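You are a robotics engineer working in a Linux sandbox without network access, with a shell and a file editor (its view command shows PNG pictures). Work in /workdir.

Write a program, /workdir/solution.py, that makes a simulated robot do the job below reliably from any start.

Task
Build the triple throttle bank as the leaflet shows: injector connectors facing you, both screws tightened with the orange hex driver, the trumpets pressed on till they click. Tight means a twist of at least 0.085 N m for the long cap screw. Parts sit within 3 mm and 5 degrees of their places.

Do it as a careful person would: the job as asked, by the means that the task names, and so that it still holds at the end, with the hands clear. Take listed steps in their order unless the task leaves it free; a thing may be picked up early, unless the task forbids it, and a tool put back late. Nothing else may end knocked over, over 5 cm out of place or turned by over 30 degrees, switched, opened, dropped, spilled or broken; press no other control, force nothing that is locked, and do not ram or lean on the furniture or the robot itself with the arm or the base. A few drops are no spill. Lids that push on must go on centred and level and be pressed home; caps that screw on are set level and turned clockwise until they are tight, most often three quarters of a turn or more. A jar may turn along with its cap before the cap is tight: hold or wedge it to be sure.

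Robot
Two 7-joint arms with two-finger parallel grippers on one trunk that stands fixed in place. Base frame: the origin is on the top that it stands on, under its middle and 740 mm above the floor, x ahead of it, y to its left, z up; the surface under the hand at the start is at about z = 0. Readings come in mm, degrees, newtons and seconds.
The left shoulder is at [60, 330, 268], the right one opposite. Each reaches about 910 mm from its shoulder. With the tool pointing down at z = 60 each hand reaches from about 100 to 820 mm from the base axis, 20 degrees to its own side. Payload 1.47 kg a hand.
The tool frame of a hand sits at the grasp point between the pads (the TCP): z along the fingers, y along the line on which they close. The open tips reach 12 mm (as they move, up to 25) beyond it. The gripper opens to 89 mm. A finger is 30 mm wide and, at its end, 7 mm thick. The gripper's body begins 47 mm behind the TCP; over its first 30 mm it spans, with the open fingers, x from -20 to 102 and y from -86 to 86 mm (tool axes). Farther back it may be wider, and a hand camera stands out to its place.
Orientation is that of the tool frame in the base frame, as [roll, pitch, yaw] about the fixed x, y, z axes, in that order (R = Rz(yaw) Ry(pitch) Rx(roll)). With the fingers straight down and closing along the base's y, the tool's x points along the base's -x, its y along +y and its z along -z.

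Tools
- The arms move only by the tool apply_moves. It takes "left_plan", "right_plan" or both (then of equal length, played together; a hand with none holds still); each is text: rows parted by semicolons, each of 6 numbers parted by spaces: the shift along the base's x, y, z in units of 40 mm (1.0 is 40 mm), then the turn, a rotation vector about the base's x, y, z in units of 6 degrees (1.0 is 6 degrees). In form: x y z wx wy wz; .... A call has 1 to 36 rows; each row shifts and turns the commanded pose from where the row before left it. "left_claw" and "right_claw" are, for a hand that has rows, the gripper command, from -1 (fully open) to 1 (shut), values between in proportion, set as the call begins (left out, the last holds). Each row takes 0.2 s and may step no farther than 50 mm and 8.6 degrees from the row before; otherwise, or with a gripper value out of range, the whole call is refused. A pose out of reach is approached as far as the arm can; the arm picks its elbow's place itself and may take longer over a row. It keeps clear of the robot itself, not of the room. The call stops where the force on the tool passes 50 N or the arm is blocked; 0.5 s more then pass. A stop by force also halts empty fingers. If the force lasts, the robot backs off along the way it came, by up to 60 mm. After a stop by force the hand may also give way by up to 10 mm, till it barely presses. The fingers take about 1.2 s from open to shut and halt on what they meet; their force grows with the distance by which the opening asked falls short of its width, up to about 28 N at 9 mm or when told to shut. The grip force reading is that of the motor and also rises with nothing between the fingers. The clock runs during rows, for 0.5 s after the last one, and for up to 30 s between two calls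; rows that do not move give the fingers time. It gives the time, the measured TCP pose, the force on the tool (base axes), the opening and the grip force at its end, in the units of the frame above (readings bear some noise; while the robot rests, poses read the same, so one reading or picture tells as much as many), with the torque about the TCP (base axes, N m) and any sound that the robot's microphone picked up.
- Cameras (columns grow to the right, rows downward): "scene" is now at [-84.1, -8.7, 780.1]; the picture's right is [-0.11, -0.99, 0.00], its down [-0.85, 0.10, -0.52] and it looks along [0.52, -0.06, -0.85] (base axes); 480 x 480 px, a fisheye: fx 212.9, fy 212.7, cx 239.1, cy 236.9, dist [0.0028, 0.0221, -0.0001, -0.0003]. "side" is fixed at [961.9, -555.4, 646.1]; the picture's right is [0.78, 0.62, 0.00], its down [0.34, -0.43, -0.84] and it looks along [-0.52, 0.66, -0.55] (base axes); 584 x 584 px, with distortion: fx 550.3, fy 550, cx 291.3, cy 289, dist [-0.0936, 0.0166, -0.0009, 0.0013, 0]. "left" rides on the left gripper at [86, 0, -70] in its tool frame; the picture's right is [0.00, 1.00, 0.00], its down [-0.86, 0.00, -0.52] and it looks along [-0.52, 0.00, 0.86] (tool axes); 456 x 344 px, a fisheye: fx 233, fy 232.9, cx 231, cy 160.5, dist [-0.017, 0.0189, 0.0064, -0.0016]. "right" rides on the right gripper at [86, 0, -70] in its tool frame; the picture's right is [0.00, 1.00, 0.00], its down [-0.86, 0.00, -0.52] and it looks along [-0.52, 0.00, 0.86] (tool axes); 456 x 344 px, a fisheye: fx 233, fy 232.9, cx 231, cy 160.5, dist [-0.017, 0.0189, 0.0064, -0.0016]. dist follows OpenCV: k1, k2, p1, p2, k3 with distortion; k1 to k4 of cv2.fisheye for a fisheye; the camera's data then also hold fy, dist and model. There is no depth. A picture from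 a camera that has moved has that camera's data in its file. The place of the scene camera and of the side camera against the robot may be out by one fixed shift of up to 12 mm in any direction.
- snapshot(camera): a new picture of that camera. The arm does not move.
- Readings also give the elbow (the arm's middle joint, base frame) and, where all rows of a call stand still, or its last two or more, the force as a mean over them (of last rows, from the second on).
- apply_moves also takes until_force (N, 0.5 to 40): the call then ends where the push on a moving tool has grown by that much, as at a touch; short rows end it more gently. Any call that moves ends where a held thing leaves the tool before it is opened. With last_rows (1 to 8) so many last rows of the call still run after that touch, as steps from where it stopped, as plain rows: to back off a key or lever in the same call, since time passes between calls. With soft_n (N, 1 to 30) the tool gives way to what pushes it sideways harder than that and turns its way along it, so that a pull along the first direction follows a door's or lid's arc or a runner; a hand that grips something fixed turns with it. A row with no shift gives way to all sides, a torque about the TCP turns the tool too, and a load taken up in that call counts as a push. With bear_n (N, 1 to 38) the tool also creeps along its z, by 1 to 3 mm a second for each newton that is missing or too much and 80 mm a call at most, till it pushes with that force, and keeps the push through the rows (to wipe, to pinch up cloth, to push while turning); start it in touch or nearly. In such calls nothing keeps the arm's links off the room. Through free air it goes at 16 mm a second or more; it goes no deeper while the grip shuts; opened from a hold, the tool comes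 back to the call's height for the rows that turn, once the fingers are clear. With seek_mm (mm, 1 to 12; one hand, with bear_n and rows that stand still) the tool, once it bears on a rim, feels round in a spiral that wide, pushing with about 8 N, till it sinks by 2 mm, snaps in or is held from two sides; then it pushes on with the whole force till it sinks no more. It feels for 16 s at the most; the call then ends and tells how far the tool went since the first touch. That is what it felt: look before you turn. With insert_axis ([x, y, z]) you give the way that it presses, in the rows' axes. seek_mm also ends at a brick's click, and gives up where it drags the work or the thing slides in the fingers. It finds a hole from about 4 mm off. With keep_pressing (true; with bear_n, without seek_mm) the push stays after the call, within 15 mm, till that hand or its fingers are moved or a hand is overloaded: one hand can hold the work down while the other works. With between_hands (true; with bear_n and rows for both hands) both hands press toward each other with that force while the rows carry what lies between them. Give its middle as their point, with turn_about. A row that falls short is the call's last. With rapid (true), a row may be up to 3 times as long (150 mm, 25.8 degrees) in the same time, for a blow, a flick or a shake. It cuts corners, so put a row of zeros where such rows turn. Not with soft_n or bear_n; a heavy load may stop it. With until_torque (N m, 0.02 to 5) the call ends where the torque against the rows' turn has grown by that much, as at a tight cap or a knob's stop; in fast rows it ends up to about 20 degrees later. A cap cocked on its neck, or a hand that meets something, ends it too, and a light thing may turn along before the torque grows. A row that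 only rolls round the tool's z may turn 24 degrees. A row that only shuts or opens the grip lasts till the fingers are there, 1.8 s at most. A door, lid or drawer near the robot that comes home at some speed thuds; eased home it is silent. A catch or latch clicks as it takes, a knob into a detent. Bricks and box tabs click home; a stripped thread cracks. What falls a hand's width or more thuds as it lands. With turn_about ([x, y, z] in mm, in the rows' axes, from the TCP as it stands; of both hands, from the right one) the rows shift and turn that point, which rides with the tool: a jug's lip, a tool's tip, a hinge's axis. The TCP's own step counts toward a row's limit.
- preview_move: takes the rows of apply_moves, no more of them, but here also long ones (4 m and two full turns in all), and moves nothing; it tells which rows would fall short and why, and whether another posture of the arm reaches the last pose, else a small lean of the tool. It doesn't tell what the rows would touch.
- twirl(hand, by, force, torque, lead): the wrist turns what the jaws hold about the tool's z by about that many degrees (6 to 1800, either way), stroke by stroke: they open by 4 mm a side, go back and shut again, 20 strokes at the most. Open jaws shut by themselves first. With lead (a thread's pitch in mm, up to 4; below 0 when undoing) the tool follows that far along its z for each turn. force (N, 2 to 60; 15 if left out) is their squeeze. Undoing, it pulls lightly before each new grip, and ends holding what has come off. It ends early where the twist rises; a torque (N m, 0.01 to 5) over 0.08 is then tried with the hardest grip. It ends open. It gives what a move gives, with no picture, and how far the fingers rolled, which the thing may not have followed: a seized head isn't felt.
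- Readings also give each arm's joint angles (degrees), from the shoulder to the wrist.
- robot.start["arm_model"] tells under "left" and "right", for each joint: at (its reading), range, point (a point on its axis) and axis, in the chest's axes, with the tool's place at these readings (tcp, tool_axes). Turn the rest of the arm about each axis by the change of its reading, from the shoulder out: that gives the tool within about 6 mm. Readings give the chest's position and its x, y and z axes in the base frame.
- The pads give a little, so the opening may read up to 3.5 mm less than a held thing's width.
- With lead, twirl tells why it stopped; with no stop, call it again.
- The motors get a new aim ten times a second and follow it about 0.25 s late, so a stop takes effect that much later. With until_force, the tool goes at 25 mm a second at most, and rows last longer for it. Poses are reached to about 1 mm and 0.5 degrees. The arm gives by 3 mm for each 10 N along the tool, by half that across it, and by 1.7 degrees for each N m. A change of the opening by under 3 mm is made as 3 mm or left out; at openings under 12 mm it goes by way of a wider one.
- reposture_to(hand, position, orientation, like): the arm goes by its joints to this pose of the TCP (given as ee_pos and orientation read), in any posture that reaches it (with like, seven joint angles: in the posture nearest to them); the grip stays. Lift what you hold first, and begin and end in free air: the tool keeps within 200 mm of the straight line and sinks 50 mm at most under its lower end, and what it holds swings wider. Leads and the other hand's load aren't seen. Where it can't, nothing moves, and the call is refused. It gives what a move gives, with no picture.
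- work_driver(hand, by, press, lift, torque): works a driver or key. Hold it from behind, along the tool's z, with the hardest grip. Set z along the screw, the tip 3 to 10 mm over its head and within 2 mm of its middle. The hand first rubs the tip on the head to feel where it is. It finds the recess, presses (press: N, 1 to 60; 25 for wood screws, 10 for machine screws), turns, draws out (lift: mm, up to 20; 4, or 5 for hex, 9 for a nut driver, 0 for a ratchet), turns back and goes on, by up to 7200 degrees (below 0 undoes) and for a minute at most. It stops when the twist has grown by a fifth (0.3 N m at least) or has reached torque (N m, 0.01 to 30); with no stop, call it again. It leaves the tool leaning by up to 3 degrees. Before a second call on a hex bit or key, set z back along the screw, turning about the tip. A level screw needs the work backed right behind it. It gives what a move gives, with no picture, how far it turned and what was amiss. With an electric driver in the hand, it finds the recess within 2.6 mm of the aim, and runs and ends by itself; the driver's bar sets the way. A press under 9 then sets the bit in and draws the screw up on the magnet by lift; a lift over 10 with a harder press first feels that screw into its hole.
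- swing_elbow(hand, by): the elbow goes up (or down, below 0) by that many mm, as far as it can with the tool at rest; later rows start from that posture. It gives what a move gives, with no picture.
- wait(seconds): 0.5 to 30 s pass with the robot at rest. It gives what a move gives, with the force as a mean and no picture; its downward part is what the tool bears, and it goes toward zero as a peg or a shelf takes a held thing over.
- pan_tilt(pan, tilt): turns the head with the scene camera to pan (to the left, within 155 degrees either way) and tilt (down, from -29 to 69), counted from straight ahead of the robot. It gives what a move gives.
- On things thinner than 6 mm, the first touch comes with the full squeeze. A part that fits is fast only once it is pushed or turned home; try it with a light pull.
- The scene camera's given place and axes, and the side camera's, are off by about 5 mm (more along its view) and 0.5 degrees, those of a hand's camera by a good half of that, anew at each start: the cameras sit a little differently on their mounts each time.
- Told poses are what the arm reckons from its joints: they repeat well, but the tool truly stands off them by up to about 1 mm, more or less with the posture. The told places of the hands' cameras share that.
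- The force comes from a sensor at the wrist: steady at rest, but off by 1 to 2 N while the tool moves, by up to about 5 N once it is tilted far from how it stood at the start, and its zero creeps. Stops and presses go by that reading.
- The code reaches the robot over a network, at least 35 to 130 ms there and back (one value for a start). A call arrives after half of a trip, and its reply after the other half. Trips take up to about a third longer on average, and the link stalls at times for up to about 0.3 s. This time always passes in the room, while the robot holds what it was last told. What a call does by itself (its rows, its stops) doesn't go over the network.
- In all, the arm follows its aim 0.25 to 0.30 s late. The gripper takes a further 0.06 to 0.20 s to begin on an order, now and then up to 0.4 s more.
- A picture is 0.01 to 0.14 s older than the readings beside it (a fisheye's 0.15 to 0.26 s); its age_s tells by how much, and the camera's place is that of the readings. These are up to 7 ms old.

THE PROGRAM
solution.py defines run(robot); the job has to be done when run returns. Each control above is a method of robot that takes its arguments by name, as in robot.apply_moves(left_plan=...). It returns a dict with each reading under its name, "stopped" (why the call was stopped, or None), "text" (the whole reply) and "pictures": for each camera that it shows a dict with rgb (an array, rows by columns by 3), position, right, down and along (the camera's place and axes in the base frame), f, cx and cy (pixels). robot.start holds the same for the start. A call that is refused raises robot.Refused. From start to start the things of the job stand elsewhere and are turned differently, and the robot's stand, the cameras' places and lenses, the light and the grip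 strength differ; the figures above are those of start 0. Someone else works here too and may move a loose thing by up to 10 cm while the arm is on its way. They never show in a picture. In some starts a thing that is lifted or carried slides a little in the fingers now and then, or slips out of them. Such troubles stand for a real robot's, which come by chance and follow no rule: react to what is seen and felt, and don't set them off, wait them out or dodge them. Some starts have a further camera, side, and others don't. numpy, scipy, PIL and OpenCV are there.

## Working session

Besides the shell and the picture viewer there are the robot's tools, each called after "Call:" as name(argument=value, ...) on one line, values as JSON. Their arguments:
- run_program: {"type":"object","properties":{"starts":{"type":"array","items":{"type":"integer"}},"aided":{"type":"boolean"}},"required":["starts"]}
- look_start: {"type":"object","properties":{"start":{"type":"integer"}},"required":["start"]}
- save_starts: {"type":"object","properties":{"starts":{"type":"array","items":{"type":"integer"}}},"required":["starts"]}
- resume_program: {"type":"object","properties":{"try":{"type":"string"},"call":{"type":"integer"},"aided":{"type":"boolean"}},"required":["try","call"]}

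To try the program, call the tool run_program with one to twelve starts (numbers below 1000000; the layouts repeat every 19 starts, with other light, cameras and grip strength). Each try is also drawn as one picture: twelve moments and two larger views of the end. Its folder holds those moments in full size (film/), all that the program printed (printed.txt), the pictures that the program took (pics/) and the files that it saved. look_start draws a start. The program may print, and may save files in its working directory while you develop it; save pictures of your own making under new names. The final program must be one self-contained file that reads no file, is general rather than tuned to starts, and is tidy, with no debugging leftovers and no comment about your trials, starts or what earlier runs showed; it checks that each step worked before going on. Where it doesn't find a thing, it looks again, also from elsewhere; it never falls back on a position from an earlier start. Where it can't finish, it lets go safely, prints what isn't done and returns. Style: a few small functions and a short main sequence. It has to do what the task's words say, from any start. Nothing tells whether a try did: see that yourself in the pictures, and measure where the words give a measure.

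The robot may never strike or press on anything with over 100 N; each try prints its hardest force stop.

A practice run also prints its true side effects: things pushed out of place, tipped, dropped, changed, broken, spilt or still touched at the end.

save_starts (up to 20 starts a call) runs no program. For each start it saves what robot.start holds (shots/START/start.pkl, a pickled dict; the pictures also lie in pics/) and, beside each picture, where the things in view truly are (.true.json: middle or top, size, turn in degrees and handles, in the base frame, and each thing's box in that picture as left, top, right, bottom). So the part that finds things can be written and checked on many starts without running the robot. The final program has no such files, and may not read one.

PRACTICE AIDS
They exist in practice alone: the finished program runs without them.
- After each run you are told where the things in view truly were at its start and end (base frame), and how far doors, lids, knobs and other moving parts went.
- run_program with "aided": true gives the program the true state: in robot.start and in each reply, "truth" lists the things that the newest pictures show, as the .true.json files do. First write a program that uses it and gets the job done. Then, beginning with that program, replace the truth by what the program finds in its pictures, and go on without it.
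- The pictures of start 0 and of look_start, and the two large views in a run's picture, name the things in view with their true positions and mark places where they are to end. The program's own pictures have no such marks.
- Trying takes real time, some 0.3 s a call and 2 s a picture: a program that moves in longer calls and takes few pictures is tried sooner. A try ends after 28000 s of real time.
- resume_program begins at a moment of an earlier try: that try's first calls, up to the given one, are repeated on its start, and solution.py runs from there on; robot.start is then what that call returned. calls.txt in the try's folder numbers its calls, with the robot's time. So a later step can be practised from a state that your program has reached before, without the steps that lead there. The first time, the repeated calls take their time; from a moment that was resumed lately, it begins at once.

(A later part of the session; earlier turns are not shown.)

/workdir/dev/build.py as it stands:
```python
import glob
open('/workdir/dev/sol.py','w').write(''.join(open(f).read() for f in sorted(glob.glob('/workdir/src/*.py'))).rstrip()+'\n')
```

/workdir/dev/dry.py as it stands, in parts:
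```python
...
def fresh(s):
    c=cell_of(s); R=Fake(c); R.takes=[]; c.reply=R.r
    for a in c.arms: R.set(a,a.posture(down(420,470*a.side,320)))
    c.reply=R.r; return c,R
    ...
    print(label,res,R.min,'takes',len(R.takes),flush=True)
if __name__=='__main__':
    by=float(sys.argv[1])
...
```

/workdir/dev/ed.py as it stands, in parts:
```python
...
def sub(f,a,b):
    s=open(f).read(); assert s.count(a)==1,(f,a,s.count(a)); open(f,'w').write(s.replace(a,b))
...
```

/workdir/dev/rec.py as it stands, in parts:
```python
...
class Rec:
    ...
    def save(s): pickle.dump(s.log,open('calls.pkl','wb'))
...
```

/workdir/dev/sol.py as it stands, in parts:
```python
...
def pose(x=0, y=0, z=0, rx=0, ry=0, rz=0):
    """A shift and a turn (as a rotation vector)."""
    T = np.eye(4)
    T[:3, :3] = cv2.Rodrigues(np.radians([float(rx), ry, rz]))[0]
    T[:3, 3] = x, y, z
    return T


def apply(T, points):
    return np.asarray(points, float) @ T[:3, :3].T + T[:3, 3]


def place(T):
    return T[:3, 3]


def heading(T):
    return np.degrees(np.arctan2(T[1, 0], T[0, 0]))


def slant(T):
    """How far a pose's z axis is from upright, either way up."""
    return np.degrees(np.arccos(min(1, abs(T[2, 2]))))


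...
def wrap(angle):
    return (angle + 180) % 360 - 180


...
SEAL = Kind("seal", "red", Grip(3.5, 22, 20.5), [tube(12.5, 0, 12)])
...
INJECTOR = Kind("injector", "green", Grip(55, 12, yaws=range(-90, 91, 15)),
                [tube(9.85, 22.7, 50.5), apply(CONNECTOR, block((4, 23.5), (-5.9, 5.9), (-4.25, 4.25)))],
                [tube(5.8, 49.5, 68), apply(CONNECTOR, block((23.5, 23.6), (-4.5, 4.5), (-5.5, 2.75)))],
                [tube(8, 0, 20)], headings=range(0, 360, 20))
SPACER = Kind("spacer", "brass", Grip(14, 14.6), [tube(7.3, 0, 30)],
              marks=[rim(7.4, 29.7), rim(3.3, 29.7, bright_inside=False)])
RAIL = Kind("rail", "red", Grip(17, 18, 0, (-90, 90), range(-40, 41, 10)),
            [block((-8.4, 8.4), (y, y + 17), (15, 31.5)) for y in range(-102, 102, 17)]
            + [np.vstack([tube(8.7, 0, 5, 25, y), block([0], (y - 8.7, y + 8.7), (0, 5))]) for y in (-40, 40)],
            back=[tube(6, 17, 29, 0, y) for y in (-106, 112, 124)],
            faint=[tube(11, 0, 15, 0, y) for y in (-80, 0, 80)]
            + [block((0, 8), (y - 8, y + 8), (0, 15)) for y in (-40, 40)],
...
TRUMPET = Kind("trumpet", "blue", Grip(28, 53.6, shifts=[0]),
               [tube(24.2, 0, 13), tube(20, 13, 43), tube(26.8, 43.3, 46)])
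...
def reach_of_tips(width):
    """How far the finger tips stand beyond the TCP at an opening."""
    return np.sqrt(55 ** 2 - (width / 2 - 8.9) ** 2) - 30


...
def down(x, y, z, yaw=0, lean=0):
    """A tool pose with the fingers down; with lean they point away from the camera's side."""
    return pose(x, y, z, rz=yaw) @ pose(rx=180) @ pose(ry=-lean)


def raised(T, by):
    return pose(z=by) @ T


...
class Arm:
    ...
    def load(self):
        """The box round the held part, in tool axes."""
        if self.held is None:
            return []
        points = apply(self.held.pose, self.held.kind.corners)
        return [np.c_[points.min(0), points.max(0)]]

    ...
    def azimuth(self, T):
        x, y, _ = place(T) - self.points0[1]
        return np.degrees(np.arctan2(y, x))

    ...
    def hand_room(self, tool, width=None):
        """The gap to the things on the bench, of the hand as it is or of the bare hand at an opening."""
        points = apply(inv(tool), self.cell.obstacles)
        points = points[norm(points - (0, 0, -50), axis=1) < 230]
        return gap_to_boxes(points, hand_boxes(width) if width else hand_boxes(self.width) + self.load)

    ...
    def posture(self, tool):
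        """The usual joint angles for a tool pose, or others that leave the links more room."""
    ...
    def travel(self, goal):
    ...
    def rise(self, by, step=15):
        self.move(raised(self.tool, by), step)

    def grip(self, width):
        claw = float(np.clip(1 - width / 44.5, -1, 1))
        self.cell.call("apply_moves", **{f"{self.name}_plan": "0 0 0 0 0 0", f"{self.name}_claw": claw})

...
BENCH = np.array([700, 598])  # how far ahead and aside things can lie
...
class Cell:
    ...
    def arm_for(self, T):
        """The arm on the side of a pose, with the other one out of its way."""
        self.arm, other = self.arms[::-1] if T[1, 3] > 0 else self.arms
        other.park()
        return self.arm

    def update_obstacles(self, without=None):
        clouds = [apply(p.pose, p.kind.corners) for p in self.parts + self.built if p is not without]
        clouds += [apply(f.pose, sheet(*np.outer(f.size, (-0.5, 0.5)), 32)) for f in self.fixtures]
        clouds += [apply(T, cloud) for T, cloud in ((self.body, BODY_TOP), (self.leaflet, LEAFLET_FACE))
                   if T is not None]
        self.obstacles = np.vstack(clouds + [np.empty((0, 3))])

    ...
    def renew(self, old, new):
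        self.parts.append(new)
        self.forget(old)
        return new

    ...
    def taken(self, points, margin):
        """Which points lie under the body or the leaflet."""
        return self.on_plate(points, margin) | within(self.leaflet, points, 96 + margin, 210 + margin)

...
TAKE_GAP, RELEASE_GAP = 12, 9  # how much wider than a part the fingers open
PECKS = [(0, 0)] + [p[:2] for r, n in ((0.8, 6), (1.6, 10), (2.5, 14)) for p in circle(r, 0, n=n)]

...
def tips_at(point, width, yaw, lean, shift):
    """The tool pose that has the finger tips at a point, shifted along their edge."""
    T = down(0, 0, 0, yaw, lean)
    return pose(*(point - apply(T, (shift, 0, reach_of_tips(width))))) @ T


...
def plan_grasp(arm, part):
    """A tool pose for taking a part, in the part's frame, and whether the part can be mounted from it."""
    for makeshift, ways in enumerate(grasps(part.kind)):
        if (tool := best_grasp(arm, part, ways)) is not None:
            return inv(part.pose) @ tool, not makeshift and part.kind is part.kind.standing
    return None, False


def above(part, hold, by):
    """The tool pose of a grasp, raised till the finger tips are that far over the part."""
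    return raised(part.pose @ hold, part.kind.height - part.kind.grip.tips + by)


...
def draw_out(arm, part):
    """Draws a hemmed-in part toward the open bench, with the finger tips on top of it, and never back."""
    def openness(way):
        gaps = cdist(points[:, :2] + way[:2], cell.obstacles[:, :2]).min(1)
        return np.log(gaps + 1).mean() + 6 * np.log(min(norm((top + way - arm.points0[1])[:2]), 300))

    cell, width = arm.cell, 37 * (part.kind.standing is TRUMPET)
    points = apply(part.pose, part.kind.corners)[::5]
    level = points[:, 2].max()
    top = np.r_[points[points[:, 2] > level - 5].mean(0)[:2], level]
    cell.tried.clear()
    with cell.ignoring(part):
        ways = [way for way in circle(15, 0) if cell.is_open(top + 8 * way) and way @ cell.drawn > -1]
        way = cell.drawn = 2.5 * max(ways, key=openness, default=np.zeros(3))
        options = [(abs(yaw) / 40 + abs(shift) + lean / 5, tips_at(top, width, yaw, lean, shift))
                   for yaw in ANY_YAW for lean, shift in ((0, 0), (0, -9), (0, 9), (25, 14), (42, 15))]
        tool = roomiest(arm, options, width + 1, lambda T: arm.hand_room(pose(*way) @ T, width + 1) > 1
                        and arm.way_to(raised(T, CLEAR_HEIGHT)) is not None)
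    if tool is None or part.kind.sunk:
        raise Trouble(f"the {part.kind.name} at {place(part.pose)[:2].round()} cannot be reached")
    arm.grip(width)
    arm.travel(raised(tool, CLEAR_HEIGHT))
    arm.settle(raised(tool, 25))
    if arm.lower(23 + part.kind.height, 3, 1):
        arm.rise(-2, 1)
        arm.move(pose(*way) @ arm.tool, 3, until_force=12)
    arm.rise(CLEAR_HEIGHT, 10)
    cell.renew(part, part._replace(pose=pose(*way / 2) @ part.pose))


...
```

View /workdir/my/m55.png

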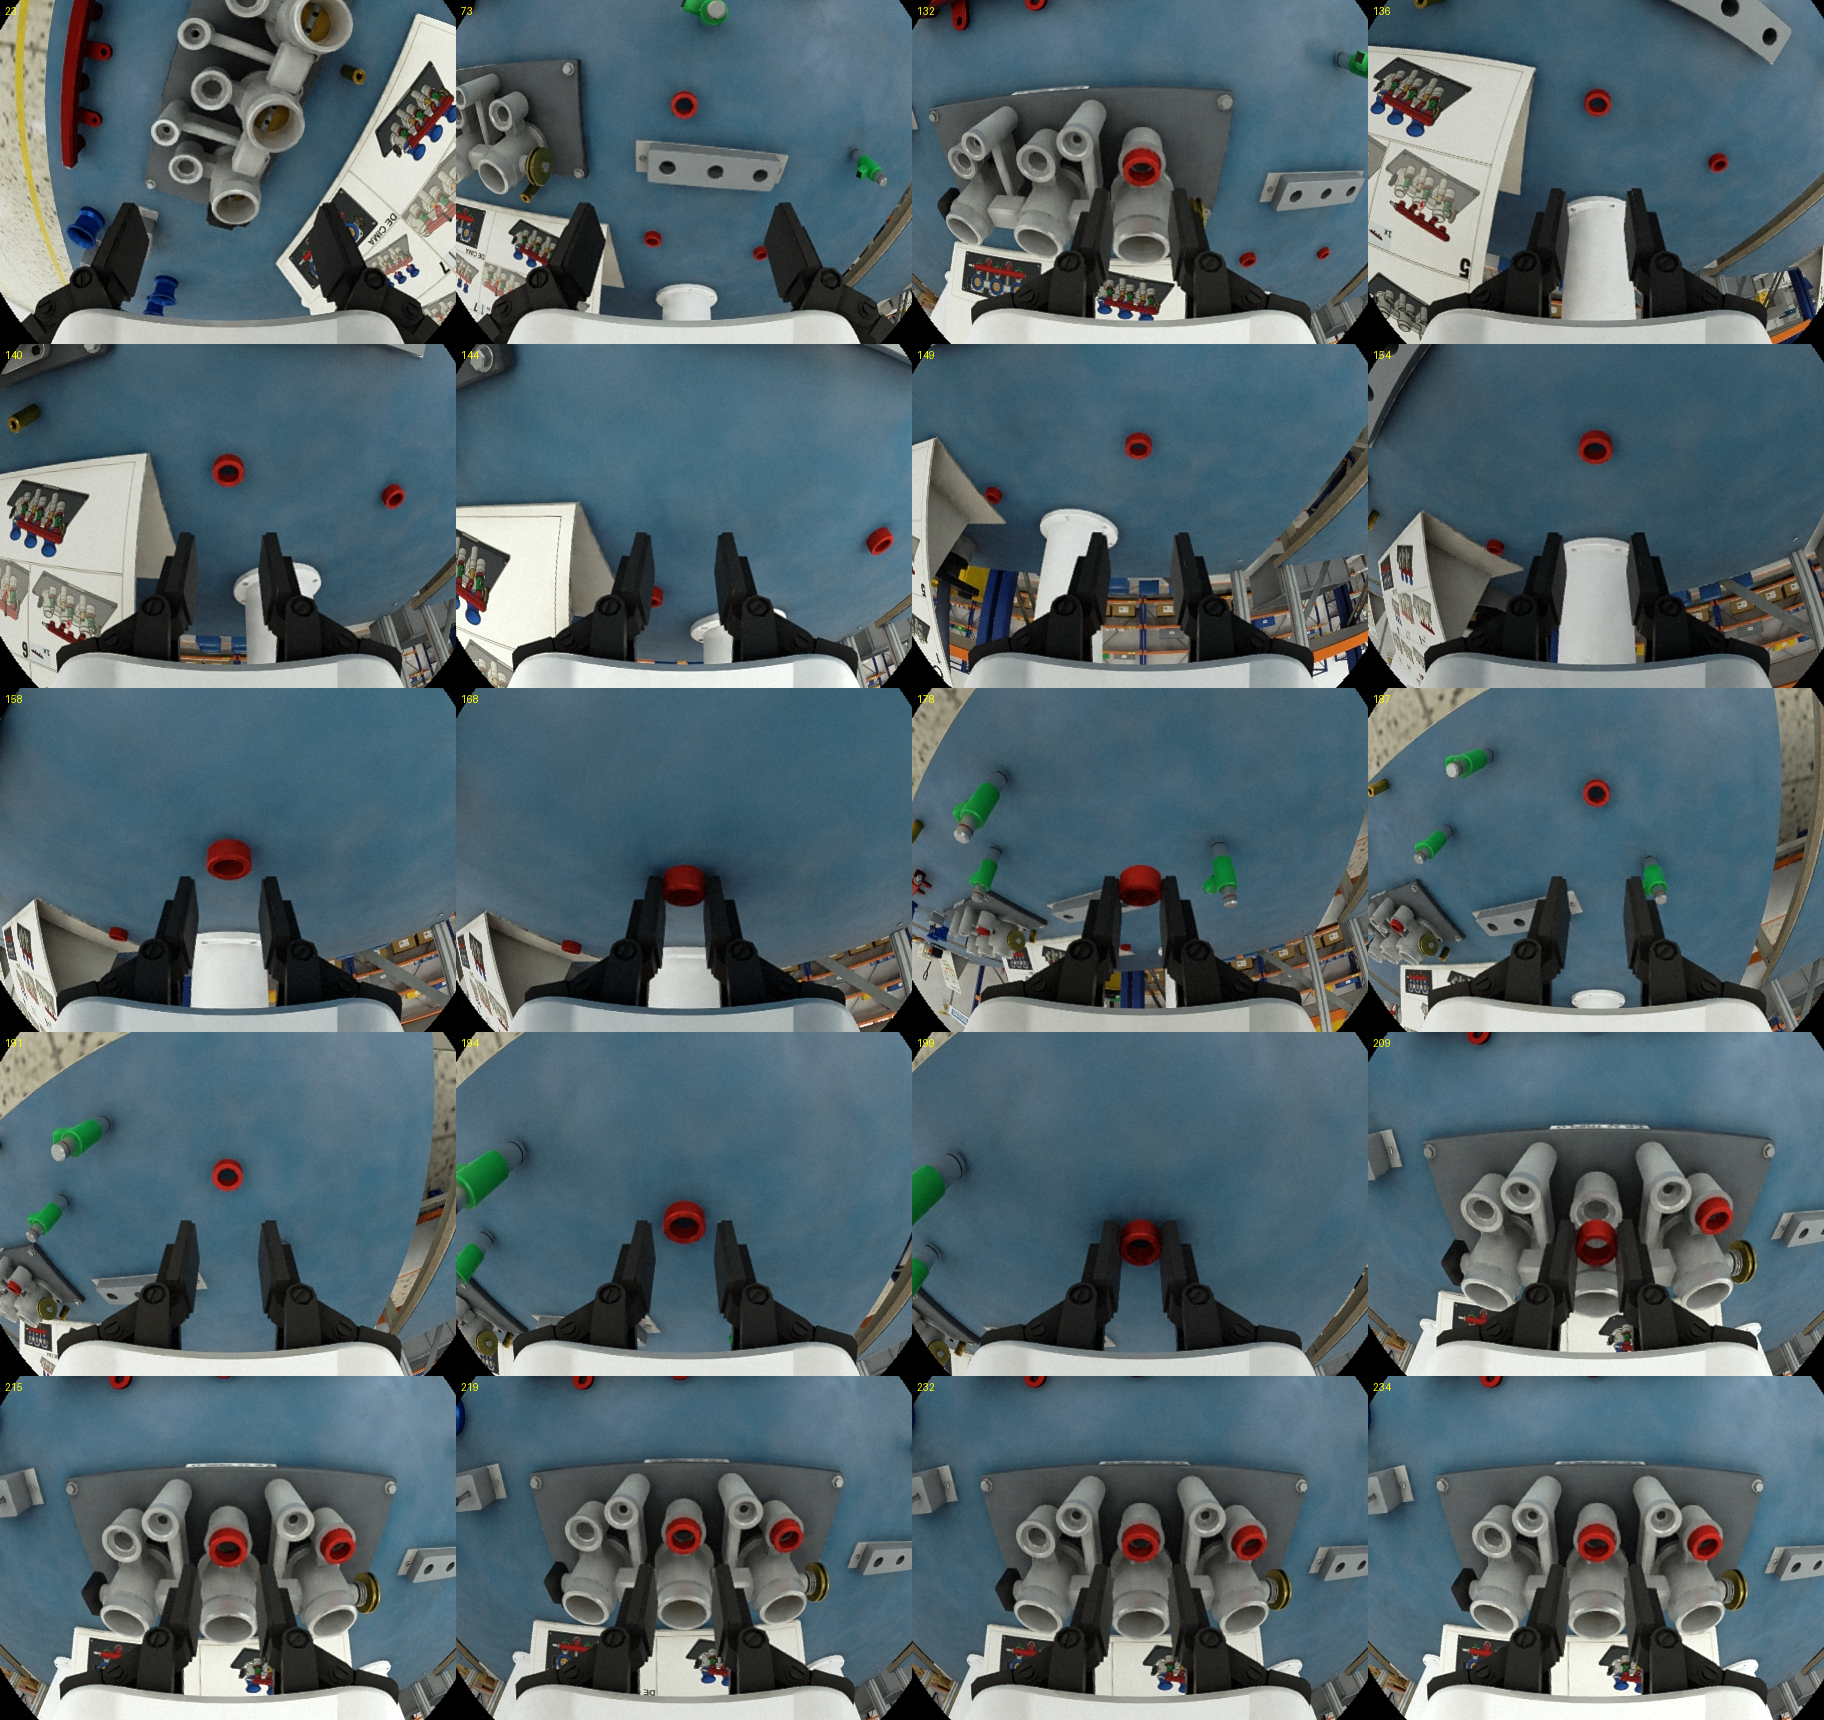

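```bash
cd /workdir; ls runs/053_start54/pics | grep png | tail -150 | tr '\n' ' '; wc -l runs/053_start54/calls.txt; cat dev/lands.py
```

```text
202_right.png 216_right.png 226_right.png 234_right.png 238_right.png 252_right.png 256_left.png 260_left.png 264_left.png 272_left.png 281_left.png 290_right.png 294_right.png 297_right.png 306_right.png 314_right.png 322_right.png 325_right.png 329_right.png 332_right.png 342_right.png 355_right.png 361_right.png 364_right.png 369_right.png 372_right.png 380_right.png 386_right.png 394_right.png 398_right.png 401_right.png 407_right.png 414_right.png 416_right.png 419_right.png 422_right.png 426_right.png 429_right.png 435_right.png 444_right.png 452_right.png 456_right.png 462_right.png 466_right.png 476_right.png 483_right.png 487_right.png 491_right.png 504_right.png 513_right.png 524_right.png 527_right.png 531_right.png 538_right.png 542_right.png 548_right.png 557_right.png 560_right.png 564_right.png 567_right.png 572_right.png 579_right.png 663_right.png 667_left.png 671_left.png 678_left.png 684_left.png 695_left.png 701_left.png 706_left.png 709_left.png 712_left.png 716_left.png 720_left.png 729_left.png 734_left.png 736_left.png 740_left.png 747_left.png 760_left.png 766_left.png 773_left.png 778_left.png 781_left.png 784_left.png 789_right.png 792_right.png 795_right.png 798_right.png 801_right.png 804_right.png 807_right.png 811_right.png 814_right.png 817_right.png 820_right.png 823_right.png 826_right.png 829_right.png 832_right.png 836_left.png 839_left.png 842_left.png 845_left.png 848_left.png 851_left.png 855_left.png 858_left.png 861_left.png 867_left.png 870_left.png 873_left.png 878_right.png 881_right.png 884_right.png 887_right.png 890_right.png 893_right.png 896_right.png 899_right.png 903_right.png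 906_right.png 909_right.png 912_right.png 915_right.png 918_right.png 921_right.png 925_left.png 928_left.png 931_left.png 934_left.png 937_left.png 940_left.png 943_left.png 946_left.png 950_left.png 956_left.png 959_left.png 962_left.png 967_right.png 970_right.png 973_right.png 976_right.png 979_right.png 982_right.png 985_right.png 988_right.png 991_right.png 994_right.png 997_right.png 1589 runs/053_start54/calls.txt
"""Where real slips happened and where the part came to rest."""
import glob,re,pickle,sys,numpy as np
for d in sorted(glob.glob('/workdir/runs/0*')):
    n=d.split('/')[-1]
    if n[:3] not in sys.argv[1:]: continue
    try: txt=open(d+'/trace.txt').read()
    except Exception: continue
    ms=list(re.finditer(r'#(\d+) (?:HELD|look)[^\n]*\n\s*! check_hold the (?:fallen )?(\w+) slipped',txt))
    if not ms: continue
    L=pickle.load(open(d+'/calls.pkl','rb'))
    for m in ms:
        i=int(m[1]); kind=m[2]
        take=list(re.finditer(r'> take \w+ [a-z ]+\[(\S+) (\S+)',txt[:m.start()]))[-1]
        y0=float(re.findall(r'= fit_body[^\n]*-> \(\[\S+ (\S+)',txt[:m.start()])[-1])
        before={tuple(np.round(np.array(t['centre'])/6)) for n_,k,r in L[:i-4] if isinstance(r,dict) for t in r.get('truth') or [] if t['name'].endswith(kind)}
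        seen=[t for n_,k,r in L[i:i+400] if isinstance(r,dict) for t in r.get('truth') or [] if t['name'].endswith(kind) and tuple(np.round(np.array(t['centre'])/6)) not in before and t['centre'][2]<45]
        h=L[i][1]['camera']; j=i
        while h+'_ee_pos' not in L[j][2]: j-=1
        print(n,kind,'taken',take[1],take[2],'noticed at',np.round(L[j][2][h+'_ee_pos']),'y0',round(y0),'lies',(seen[0]['centre'],seen[0]['tilt']) if seen else '?')
```

View /workdir/runs/053_start54/film.png

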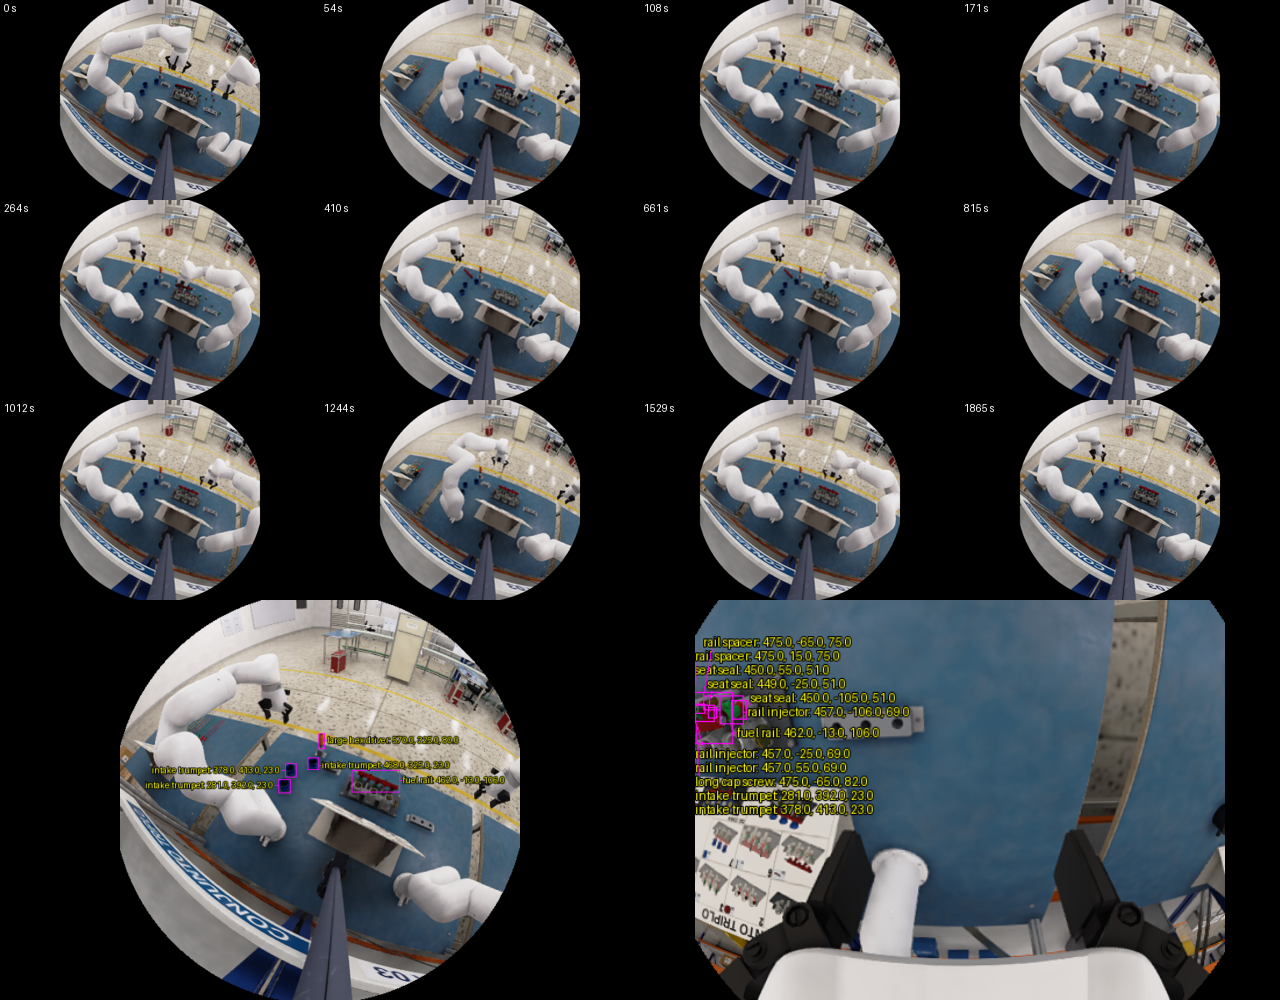

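```bash
cd /workdir; python3 - <<'E'
from PIL import Image, ImageDraw
import glob
ids=[701,706,709,712,716,720,729,734,736,740,747,760]
ims=[]
for i in ids:
    f=glob.glob(f'runs/053_start54/pics/{i:03d}_*.png')[0]
    im=Image.open(f).convert('RGB'); ImageDraw.Draw(im).text((5,5),str(i),fill='yellow'); ims.append(im)
W,H=ims[0].size
M=Image.new('RGB',(W*4,H*3))
for k,im in enumerate(ims): M.paste(im,((k%4)*W,(k//4)*H))
M.save('my/m54.png')
E
cat runs/053_start54/pics/716_left.json | head -c 600; ls runs/053_start54/pics | grep png | awk -F_ '$1>=1000' | wc -l
```

```text
{"position": [580.1, 180.2, 184.2], "right": [-0.2573, -0.9663, -0.0007], "down": [-0.8272, 0.2198, 0.5172], "along": [-0.4996, 0.1336, -0.8559], "f": 233.0, "cx": 231.0, "cy": 160.5, "fy": 232.9, "dist": [-0.017, 0.0189, 0.0064, -0.0016], "model": "fisheye", "age_s": 0.183}202
```

View /workdir/my/m54.png

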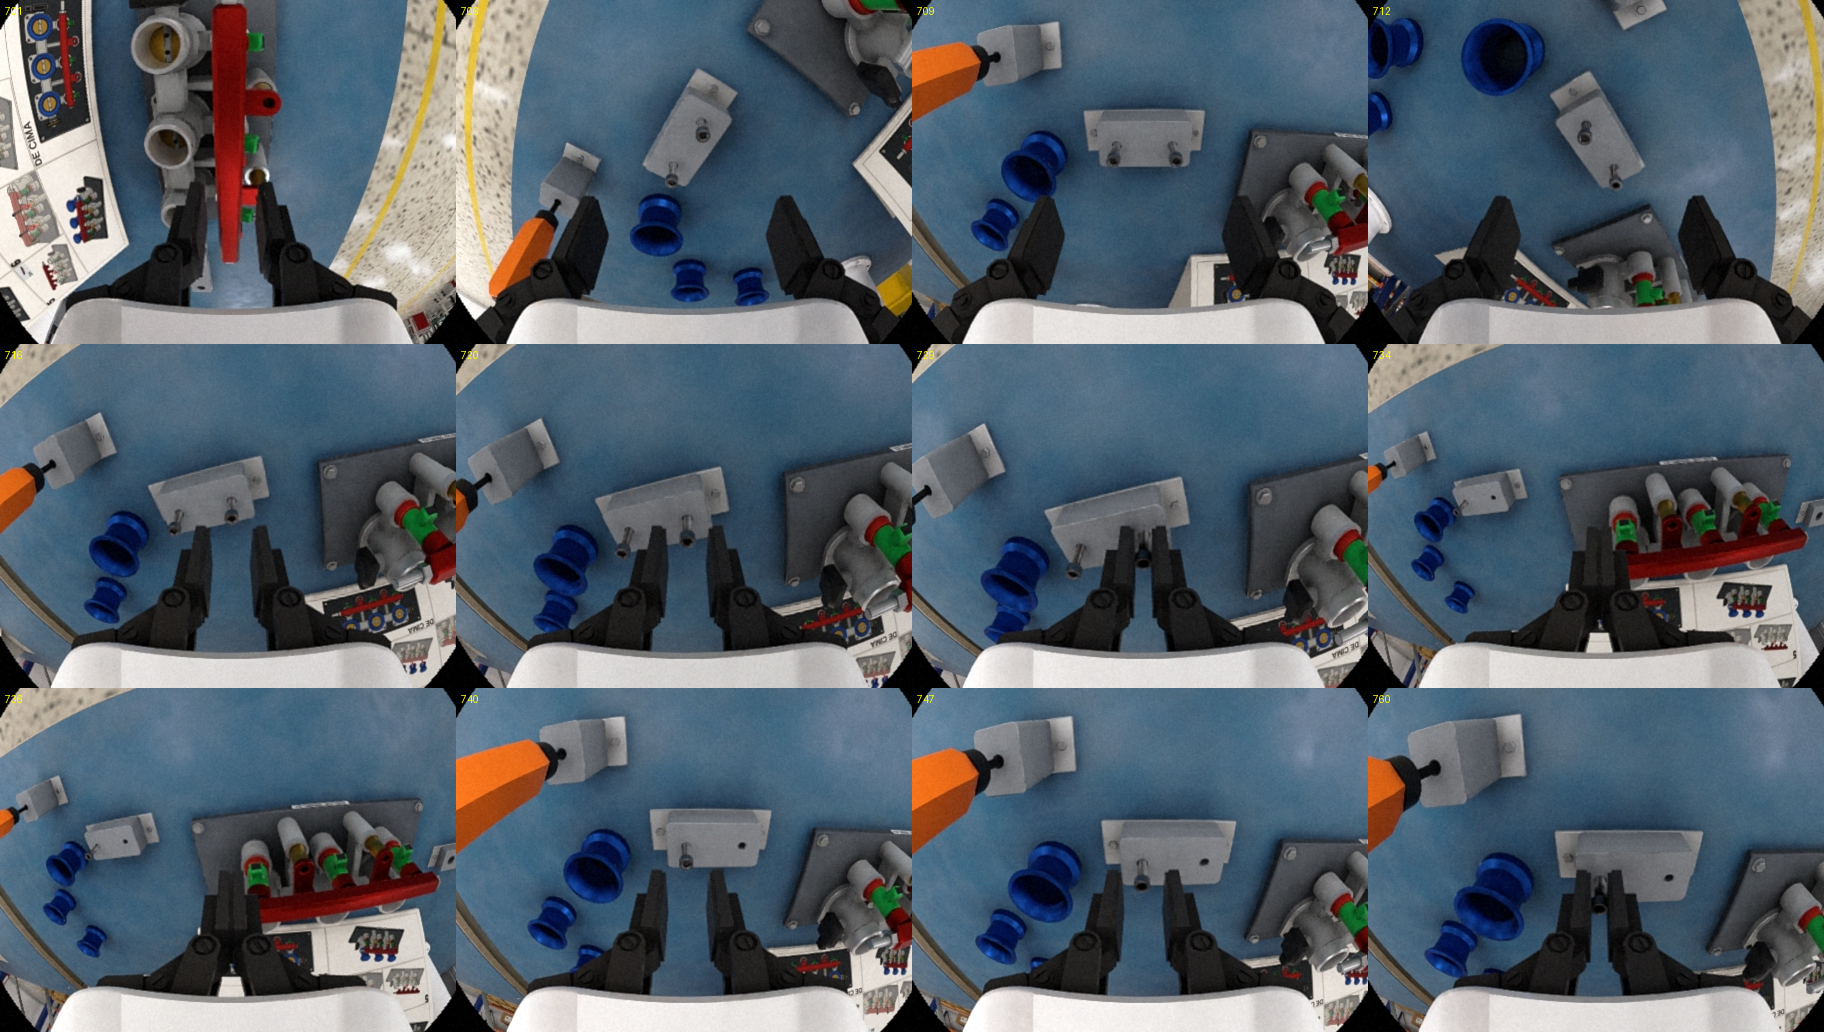

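```bash
cd /workdir/dev; cat > moved.py <<'E'
"""Parts displaced by up to 10 cm: simulate plan_grasp/draw_out kinematically."""
from dry import *
sol.Arm.lower=lambda a,*k: (a.rise(-25),True)[1]
def chain(c,p):
    arm=c.arm_for(p.pose); log=[]
    try:
        for k in range(8):
            hold,_=plan_grasp(arm,p)
            if hold is not None:
                arm.grip(p.kind.grip.width+12); arm.travel(above(p,hold,max(30,85-p.kind.height))); log.append('ok'); break
            draw_out(arm,p); p=c.renew(c.parts[-1],p._replace(pose=pose(*c.drawn)@p.pose)); log.append(place(p.pose)[:2].astype(int).tolist())
        else: log.append('!!! endless')
    except Trouble as e: log.append('!!! '+str(e)[-40:])
    return log
ORDER=(SEAL,INJECTOR,SPACER,RAIL,TRUMPET)
def cases(s):
    c,R=fresh(s); n=len(c.parts)
    for i in range(n):
        p=c.parts[i]
        if p.kind not in ORDER: continue
        for a in range(0,360,45):
            T=pose(*apply(pose(rz=a+s*7),(100,0,0)))@p.pose
            c.update_obstacles(without=p); P=apply(T,p.kind.corners)
            if cdist(P[:,:2],c.obstacles[c.obstacles[:,2]<60][:,:2]).min()>5 and not c.taken(P,3).any() and (abs(P[:,:2])<BENCH+10).all() and cdist(P[:,:2],[(60,330),(60,-330)]).min()>70:
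                yield i,T
def setup(s,i,T):
    c,R=fresh(s); R.width=0; p=c.parts[i]._replace(pose=T); c.parts[i]=p
    c.parts=[q for q in c.parts if q.kind not in ORDER or ORDER.index(q.kind)>=ORDER.index(p.kind)]; c.update_obstacles()
    return c,p
if __name__=='__main__':
    n=0; bad=[]
    for s in map(int,sys.argv[2:]):
        for i,T in list(cases(s)):
            c,p=setup(s,i,T); log=chain(c,p); n+=1
            if log!=['ok']:
                print(s,i,p.kind.name,place(T)[:2].astype(int),f'r{norm(abs(place(T))[:2]-(60,330)):.0f}',log,flush=True); bad.append((s,i,T,log))
    print('cases',n,'drawn',len(bad),'failed',sum(b[3][-1]!='ok' for b in bad)); pickle.dump(bad,open(sys.argv[1],'wb'))
E
(time timeout 570 python3 moved.py /tmp/mv_a.pkl 0 2 4 6 8 10 12 14 16 18 > /tmp/mv_a.txt 2>&1) & (timeout 570 python3 moved.py /tmp/mv_b.pkl 1 3 5 7 9 11 13 15 17 > /tmp/mv_b.txt 2>&1); wait; cat /tmp/mv_a.txt /tmp/mv_b.txt
```

```text
2 4 seal [ 245 -445] r218 ['!!! d has no free way to [ 248. -446.  111.]']
6 5 injector [ 164 -313] r106 [[201, -323], 'ok']
6 5 injector [ 131 -382] r89 ['!!! ector at [ 132. -383.] cannot be reached']
6 5 injector [ 157 -454] r158 [[176, -487], 'ok']
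12 7 spacer [ 138 -299] r84 [[176, -299], [212, -309], 'ok']
14 2 seal [ 276 -108] r310 ['!!!  seal at [ 277. -109.] cannot be reached']
14 3 injector [ 175 -105] r253 ['!!! ector at [ 176. -105.] cannot be reached']
14 13 trumpet [177 401] r138 [[204, 427], 'ok']
16 4 seal [516 -46] r538 [[526, -82], 'ok']
16 5 injector [ 171 -406] r135 [[197, -433], 'ok']
18 13 trumpet [167 417] r138 [[193, 444], 'ok']
18 13 trumpet [185 343] r126 [[217, 361], 'ok']
cases 532 drawn 12 failed 4
1 1 injector [ 138 -425] r124 ['!!! ector at [ 138. -426.] cannot be reached']
1 13 trumpet [162 373] r111 [[194, 392], 'ok']
1 13 trumpet [179 233] r154 ['!!! trumpet at [179. 233.] cannot be reached']
3 12 trumpet [221 299] r165 [[254, 317], 'ok']
7 13 trumpet [167 409] r133 [[193, 435], 'ok']
11 7 spacer [ 140 -379] r95 [[167, -406], 'ok']
11 13 trumpet [198 272] r150 [[230, 290], 'ok']
13 0 seal [ 629 -574] r620 ['!!!  seal at [ 630. -574.] cannot be reached']
13 2 seal [ 656 -544] r634 ['!!!  seal at [ 657. -544.] cannot be reached']
13 12 trumpet [181 231] r156 ['!!! hand has no free way to [185. 232. 108.]']
15 6 spacer [ 206 -219] r183 ['!!! pacer at [ 206. -219.] cannot be reached']
15 6 spacer [ 145 -266] r107 [[181, -256], [219, -256], 'ok']
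17 2 seal [ 136 -403] r106 [[163, -429], [189, -456], 'ok']
17 4 seal [ 161 -232] r141 ['!!!  seal at [ 162. -232.] cannot be reached']
17 8 rail [683  65] r677 [[683, 28], [683, -9], [683, -46], [683, -84], [683, -121], [683, -159], '!!!  rail at [ 683. -159.] cannot be reached']
cases 489 drawn 15 failed 8
real	5m32.267s
user	5m27.731s
sys	0m0.455s
```

```bash
cd /workdir/dev; cat > orient.py <<'E'
from moved import *
bad=[b for f in ('/tmp/mv_a.pkl','/tmp/mv_b.pkl') for b in load(f) if b[3][-1]!='ok']
part_no=int(sys.argv[1])
for s,i,T,log in bad[part_no::2]:
    c,p=setup(s,i,T); arm=c.arm_for(T); width=37*(p.kind is TRUMPET)
    P=apply(T,p.kind.corners)[::5]; lv=P[:,2].max(); top=np.r_[P[P[:,2]>lv-5].mean(0)[:2],lv]
    c.update_obstacles(without=p); ok=[]; nroom=0
    for yaw,lean,roll in product(range(-180,180,15),(-40,-25,0,25,42,60),(0,-20,20,-40,40)):
        G=down(0,0,0,yaw,lean)@pose(rx=roll); G=pose(*(top-apply(G,(15*np.sign(lean),0,reach_of_tips(width)))))@G
        r=min(arm.hand_room(raised(G,z),width+1) for z in (0,40,80))
        if r<2: continue
        nroom+=1
        if abs(wrap(yaw-arm.azimuth(T)))>135: continue
        if all(arm.posture(raised(G,z)) is not None for z in (0,80)): ok.append((yaw,lean,roll,int(r)))
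    print(s,p.kind.name,place(T)[:2].astype(int),'leaflet',place(c.leaflet)[:2],round(heading(c.leaflet)),'local',apply(inv(c.leaflet),place(T))[:2],'az',round(arm.azimuth(T)),'room',nroom,'ok',len(ok)); print('   ',sorted(ok,key=lambda o:abs(o[2])*2+abs(o[1]))[:14],flush=True)
E
timeout 560 python3 orient.py 0 > /tmp/o0.txt 2>&1 & timeout 560 python3 orient.py 1 > /tmp/o1.txt 2>&1; wait; cat /tmp/o0.txt /tmp/o1.txt
```

```text
2 seal [ 245 -445] leaflet [228. -74.] 7 local [ -28.2 -370.4] az -32 room 417 ok 104
    [(-165, -25, 0, 5), (-150, -25, 0, 2), (-135, -25, 0, 4), (-75, 25, 0, 4), (-60, 25, 0, 2), (-45, 25, 0, 6), (-30, 25, 0, 11), (-15, 25, 0, 12), (0, 25, 0, 11), (15, 25, 0, 5), (30, 25, 0, 2), (45, 25, 0, 4), (-165, 0, -20, 15), (-150, 0, -20, 8)]
14 seal [ 276 -108] leaflet [234. 134.] -1 local [  47.2 -242.1] az 46 room 12 ok 2
    [(0, 25, 20, 2), (30, 0, 40, 7)]
1 injector [ 138 -425] leaflet [162. -16.] -1 local [ -16.8 -410.1] az -51 room 663 ok 84
    [(-60, 60, 0, 99), (-45, 60, 0, 99), (-30, 60, 0, 99), (-15, 60, 0, 73), (0, 60, 0, 54), (15, 60, 0, 34), (30, 60, 0, 32), (45, 60, 0, 51), (-150, -40, -20, 99), (-135, -40, -20, 99), (-75, 0, -40, 99), (-45, 42, -20, 99), (-30, 42, -20, 99), (-15, 42, -20, 85)]
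13 seal [ 629 -574] leaflet [223. -48.] -13 local [ 514.9 -421.2] az -23 room 703 ok 1
    [(60, 42, -40, 12)]
13 trumpet [181 231] leaflet [223. -48.] -13 local [-103.7  262.7] az -39 room 471 ok 83
    [(0, 25, 0, 4), (-165, -40, 0, 7), (-150, -40, 0, 21), (60, -40, 0, 13), (-120, 42, 0, 14), (15, 42, 0, 8), (30, 42, 0, 22), (45, 42, 0, 35), (-150, 60, 0, 51), (-135, 60, 0, 53), (-120, 60, 0, 29), (15, 60, 0, 6), (30, 60, 0, 30), (45, 60, 0, 47)]
17 seal [ 161 -232] leaflet [171.  11.] 2 local [ -17.6 -243. ] az 44 room 261 ok 27
    [(-60, 60, 0, 14), (-45, 60, 0, 20), (-30, 60, 0, 5), (150, 60, 0, 6), (60, 0, 40, 6), (-75, 42, -20, 10), (-15, 42, 20, 7), (-90, 60, -20, 3), (-75, 60, -20, 20), (-60, 60, -20, 10), (-45, 60, 20, 4), (-30, 60, 20, 26), (-15, 60, 20, 13), (165, 60, 20, 2)]
6 injector [ 131 -382] leaflet [169. -34.] 4 local [ -61.3 -345.1] az -36 room 587 ok 88
    [(15, 42, 0, 59), (-60, 60, 0, 99), (-45, 60, 0, 92), (-30, 60, 0, 70), (-15, 60, 0, 59), (0, 60, 0, 58), (15, 60, 0, 55), (30, 60, 0, 23), (-150, -40, -20, 77), (-135, -40, -20, 55), (-120, -40, -20, 31), (-75, 0, -40, 49), (-60, 0, -40, 25), (-45, 42, -20, 80)]
14 injector [ 175 -105] leaflet [234. 134.] -1 local [ -54.2 -240.1] az 63 room 284 ok 59
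    [(-30, -40, 0, 3), (-15, -40, 0, 5), (150, 42, 0, 6), (165, 42, 0, 16), (-180, 60, 0, 36), (-60, 60, 0, 30), (-45, 60, 0, 13), (135, 60, 0, 14), (150, 60, 0, 28), (165, 60, 0, 36), (-45, -40, 20, 9), (45, 0, 40, 9), (60, 0, -40, 6), (75, 0, -40, 12)]
1 trumpet [179 233] leaflet [162. -16.] -1 local [ 13.1 249.5] az -39 room 204 ok 41
    [(-90, 0, -20, 2), (90, 0, 20, 2), (15, 60, 0, 3), (30, 60, 0, 2), (45, 60, 0, 9), (60, 60, 0, 8), (-165, -40, 20, 6), (-105, -40, -20, 4), (-90, 0, -40, 2), (-75, 0, -40, 7), (-60, 0, -40, 11), (-45, 0, -40, 10), (90, 0, 40, 2), (15, 42, -20, 6)]
13 seal [ 656 -544] leaflet [223. -48.] -13 local [ 534.5 -386.1] az -20 room 703 ok 3
    [(-135, -25, 40, 78), (45, 25, -40, 78), (60, 42, -40, 58)]
15 spacer [ 206 -219] leaflet [163.   9.] 2 local [  35.1 -229.8] az 37 room 70 ok 18
    [(-60, 60, 0, 4), (-45, 60, 0, 4), (45, 0, 40, 2), (60, 0, 40, 2), (-15, 42, 20, 2), (0, 42, 20, 4), (-45, 60, 20, 4), (-30, 60, 20, 6), (15, 25, 40, 7), (30, 25, 40, 7), (45, 25, 40, 5), (-15, 42, 40, 3), (0, 42, 40, 7), (15, 42, 40, 7)]
17 rail [683  65] leaflet [171.  11.] 2 local [514.1  37.1] az -23 room 718 ok 109
    [(-150, 25, 0, 84), (-135, 25, 0, 99), (-75, -25, 0, 99), (-60, -25, 0, 99), (-45, -25, 0, 99), (-30, -25, 0, 99), (-15, -25, 0, 99), (0, -25, 0, 99), (15, -25, 0, 99), (30, -25, 0, 99), (45, -25, 0, 99), (105, 25, 0, 83), (-150, 0, 20, 94), (-135, 0, 20, 99)]
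```

```bash
cd /workdir/dev; cat ed.py; cat > e60.py <<'E'
from ed import *
sub(G,"""        return np.log(gaps + 1).mean() + 6 * np.log(min(norm((top + way - arm.points0[1])[:2]), 300))
""","""        reach = norm((top + way - arm.points0[1])[:2])
        return np.log(gaps + 1).mean() - max(300 - reach, reach - 560, 0) / 35
""")
sub(G,"""        options = [(abs(yaw) / 40 + abs(shift) + lean / 5, tips_at(top, width, yaw, lean, shift))
                   for yaw in ANY_YAW for lean, shift in ((0, 0), (0, -9), (0, 9), (25, 14), (42, 15))]
""","""        options = [(abs(yaw) / 40 + abs(shift) + abs(lean) / 5, tips_at(top, width, yaw, lean, shift))
                   for yaw in ANY_YAW for lean, shift in TOUCHES]
""")
sub(G,"""PECKS = [""","""TOUCHES = [(0, 0), (0, -9), (0, 9)] + [(lean, 15 * np.sign(lean)) for lean in (25, 42, -25, -42, -52, -62)]
PECKS = [""")
E
python3 e60.py; python3 build.py
cat > redo.py <<'E'
from moved import *
bad=[b for f in ('/tmp/mv_a.pkl','/tmp/mv_b.pkl') for b in load(f)]
_r=sol.Arm.settle; used=[]
def settle(a,g): used.append((round(heading(g)),round(slant(g)*-np.sign(g[2,0])))); _r(a,g)
sol.Arm.settle=settle
for s,i,T,log in bad[int(sys.argv[1])::2]:
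    c,p=setup(s,i,T); used.clear(); t=time.time(); new=chain(c,p)
    print(s,p.kind.name,place(T)[:2].astype(int),'was',log[-1][:3],new,used,c.robot.min,f'{time.time()-t:.0f}s',flush=True)
E
timeout 560 python3 redo.py 0 > /tmp/o0.txt 2>&1 & timeout 560 python3 redo.py 1 > /tmp/o1.txt 2>&1; wait; cat /tmp/o0.txt /tmp/o1.txt; python3 - <<'E'
import pickle
print(pickle.load(open('/workdir/shots/0/start.pkl','rb'))['arm_model']['right']['range'])
E
```

```text
A,B,C,D,E,F,G,H=['/workdir/src/'+n+'.py' for n in 'a_geometry b_things c_vision d_search e_arm f_cell g_handling h_steps'.split()]
def sub(f,a,b):
    s=open(f).read(); assert s.count(a)==1,(f,a,s.count(a)); open(f,'w').write(s.replace(a,b))
def span(f,a,b,new):
    s=open(f).read(); i=s.index(a); j=s.index(b,i) if b else len(s); open(f,'w').write(s[:i]+new+s[j:])
2 seal [ 245 -445] was !!! ['!!! d has no free way to [ 248. -446.  111.]'] [] {'link': (78, ''), 'j6': (81, '')} 3s
6 injector [ 131 -382] was !!! ['!!! ector at [ 132. -383.] cannot be reached'] [] {'link': (45, ''), 'j6': (81, '')} 11s
12 spacer [ 138 -299] was ok [[174, -309], 'ok'] [(-15, 42)] {'link': (19, ''), 'j6': (67, '')} 9s
14 injector [ 175 -105] was !!! [[208, -123], '!!! d has no free way to [ 215. -133.  120.]'] [(0, -62)] {'link': (64, ''), 'j6': (64, '')} 8s
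16 seal [516 -46] was ok [[526, -82], 'ok'] [(0, 0)] {'link': (21, ''), 'j6': (38, '')} 1s
18 trumpet [167 417] was ok [[193, 444], 'ok'] [(0, 42)] {'link': (16, ''), 'j6': (73, '')} 8s
1 injector [ 138 -425] was !!! [[156, -458], [175, -490], [194, -523], 'ok'] [(150, -52), (0, 42), (0, 42)] {'link': (10, ''), 'j6': (77, '')} 28s
1 trumpet [179 233] was !!! [[211, 251], 'ok'] [(-135, -52)] {'link': (27, ''), 'j6': (67, '')} 2s
7 trumpet [167 409] was ok [[193, 435], 'ok'] [(0, 42)] {'link': (24, ''), 'j6': (73, '')} 10s
11 trumpet [198 272] was ok [[230, 290], 'ok'] [(15, 42)] {'link': (33, ''), 'j6': (68, '')} 3s
13 seal [ 656 -544] was !!! ['!!!  seal at [ 657. -544.] cannot be reached'] [] {'link': (40, ''), 'j6': (81, '')} 17s
15 spacer [ 206 -219] was !!! ['!!! pacer at [ 206. -219.] cannot be reached'] [] {'link': (28, ''), 'j6': (81, '')} 1s
17 seal [ 136 -403] was ok [[155, -435], [174, -468], 'ok'] [(0, 42), (0, 42)] {'link': (7, ''), 'j6': (61, '')} 39s
17 rail [683  65] was !!! [[650, 84], 'ok'] [(0, -25)] {'link': (12, ''), 'j6': (18, '')} 5s
6 injector [ 164 -313] was ok [[201, -323], 'ok'] [(-15, 42)] {'link': (29, ''), 'j6': (76, '')} 7s
6 injector [ 157 -454] was ok [[176, -487], 'ok'] [(0, 42)] {'link': (8, ''), 'j6': (77, '')} 12s
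14 seal [ 276 -108] was !!! ['!!!  seal at [ 277. -109.] cannot be reached'] [] {'link': (69, ''), 'j6': (81, '')} 1s
14 trumpet [177 401] was ok [[196, 433], 'ok'] [(30, 42)] {'link': (19, ''), 'j6': (72, '')} 4s
16 injector [ 171 -406] was ok [[197, -433], 'ok'] [(0, 42)] {'link': (20, ''), 'j6': (79, '')} 10s
18 trumpet [185 343] was ok [[217, 361], 'ok'] [(30, 42)] {'link': (24, ''), 'j6': (71, '')} 3s
1 trumpet [162 373] was ok [[194, 392], 'ok'] [(0, 42)] {'link': (14, ''), 'j6': (73, '')} 9s
3 trumpet [221 299] was ok [[248, 325], 'ok'] [(0, 25)] {'link': (27, ''), 'j6': (63, '')} 3s
11 spacer [ 140 -379] was ok [[167, -406], 'ok'] [(0, 42)] {'link': (20, ''), 'j6': (70, '')} 23s
13 seal [ 629 -574] was !!! ['!!!  seal at [ 630. -574.] cannot be reached'] [] {'link': (40, ''), 'j6': (81, '')} 17s
13 trumpet [181 231] was !!! ['!!! hand has no free way to [185. 232. 108.]'] [] {'link': (40, ''), 'j6': (81, '')} 3s
15 spacer [ 145 -266] was ok [[182, -266], 'ok'] [(-15, 42)] {'link': (15, ''), 'j6': (65, '')} 5s
17 seal [ 161 -232] was !!! ['!!!  seal at [ 162. -232.] cannot be reached'] [] {'link': (34, ''), 'j6': (81, '')} 3s
[[-175.0, 175.0], [-116.0, 118.0], [-175.0, 175.0], [-3.0, 181.0], [-175.0, 175.0], [-95.0, 178.0], [-175.0, 175.0]]
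```

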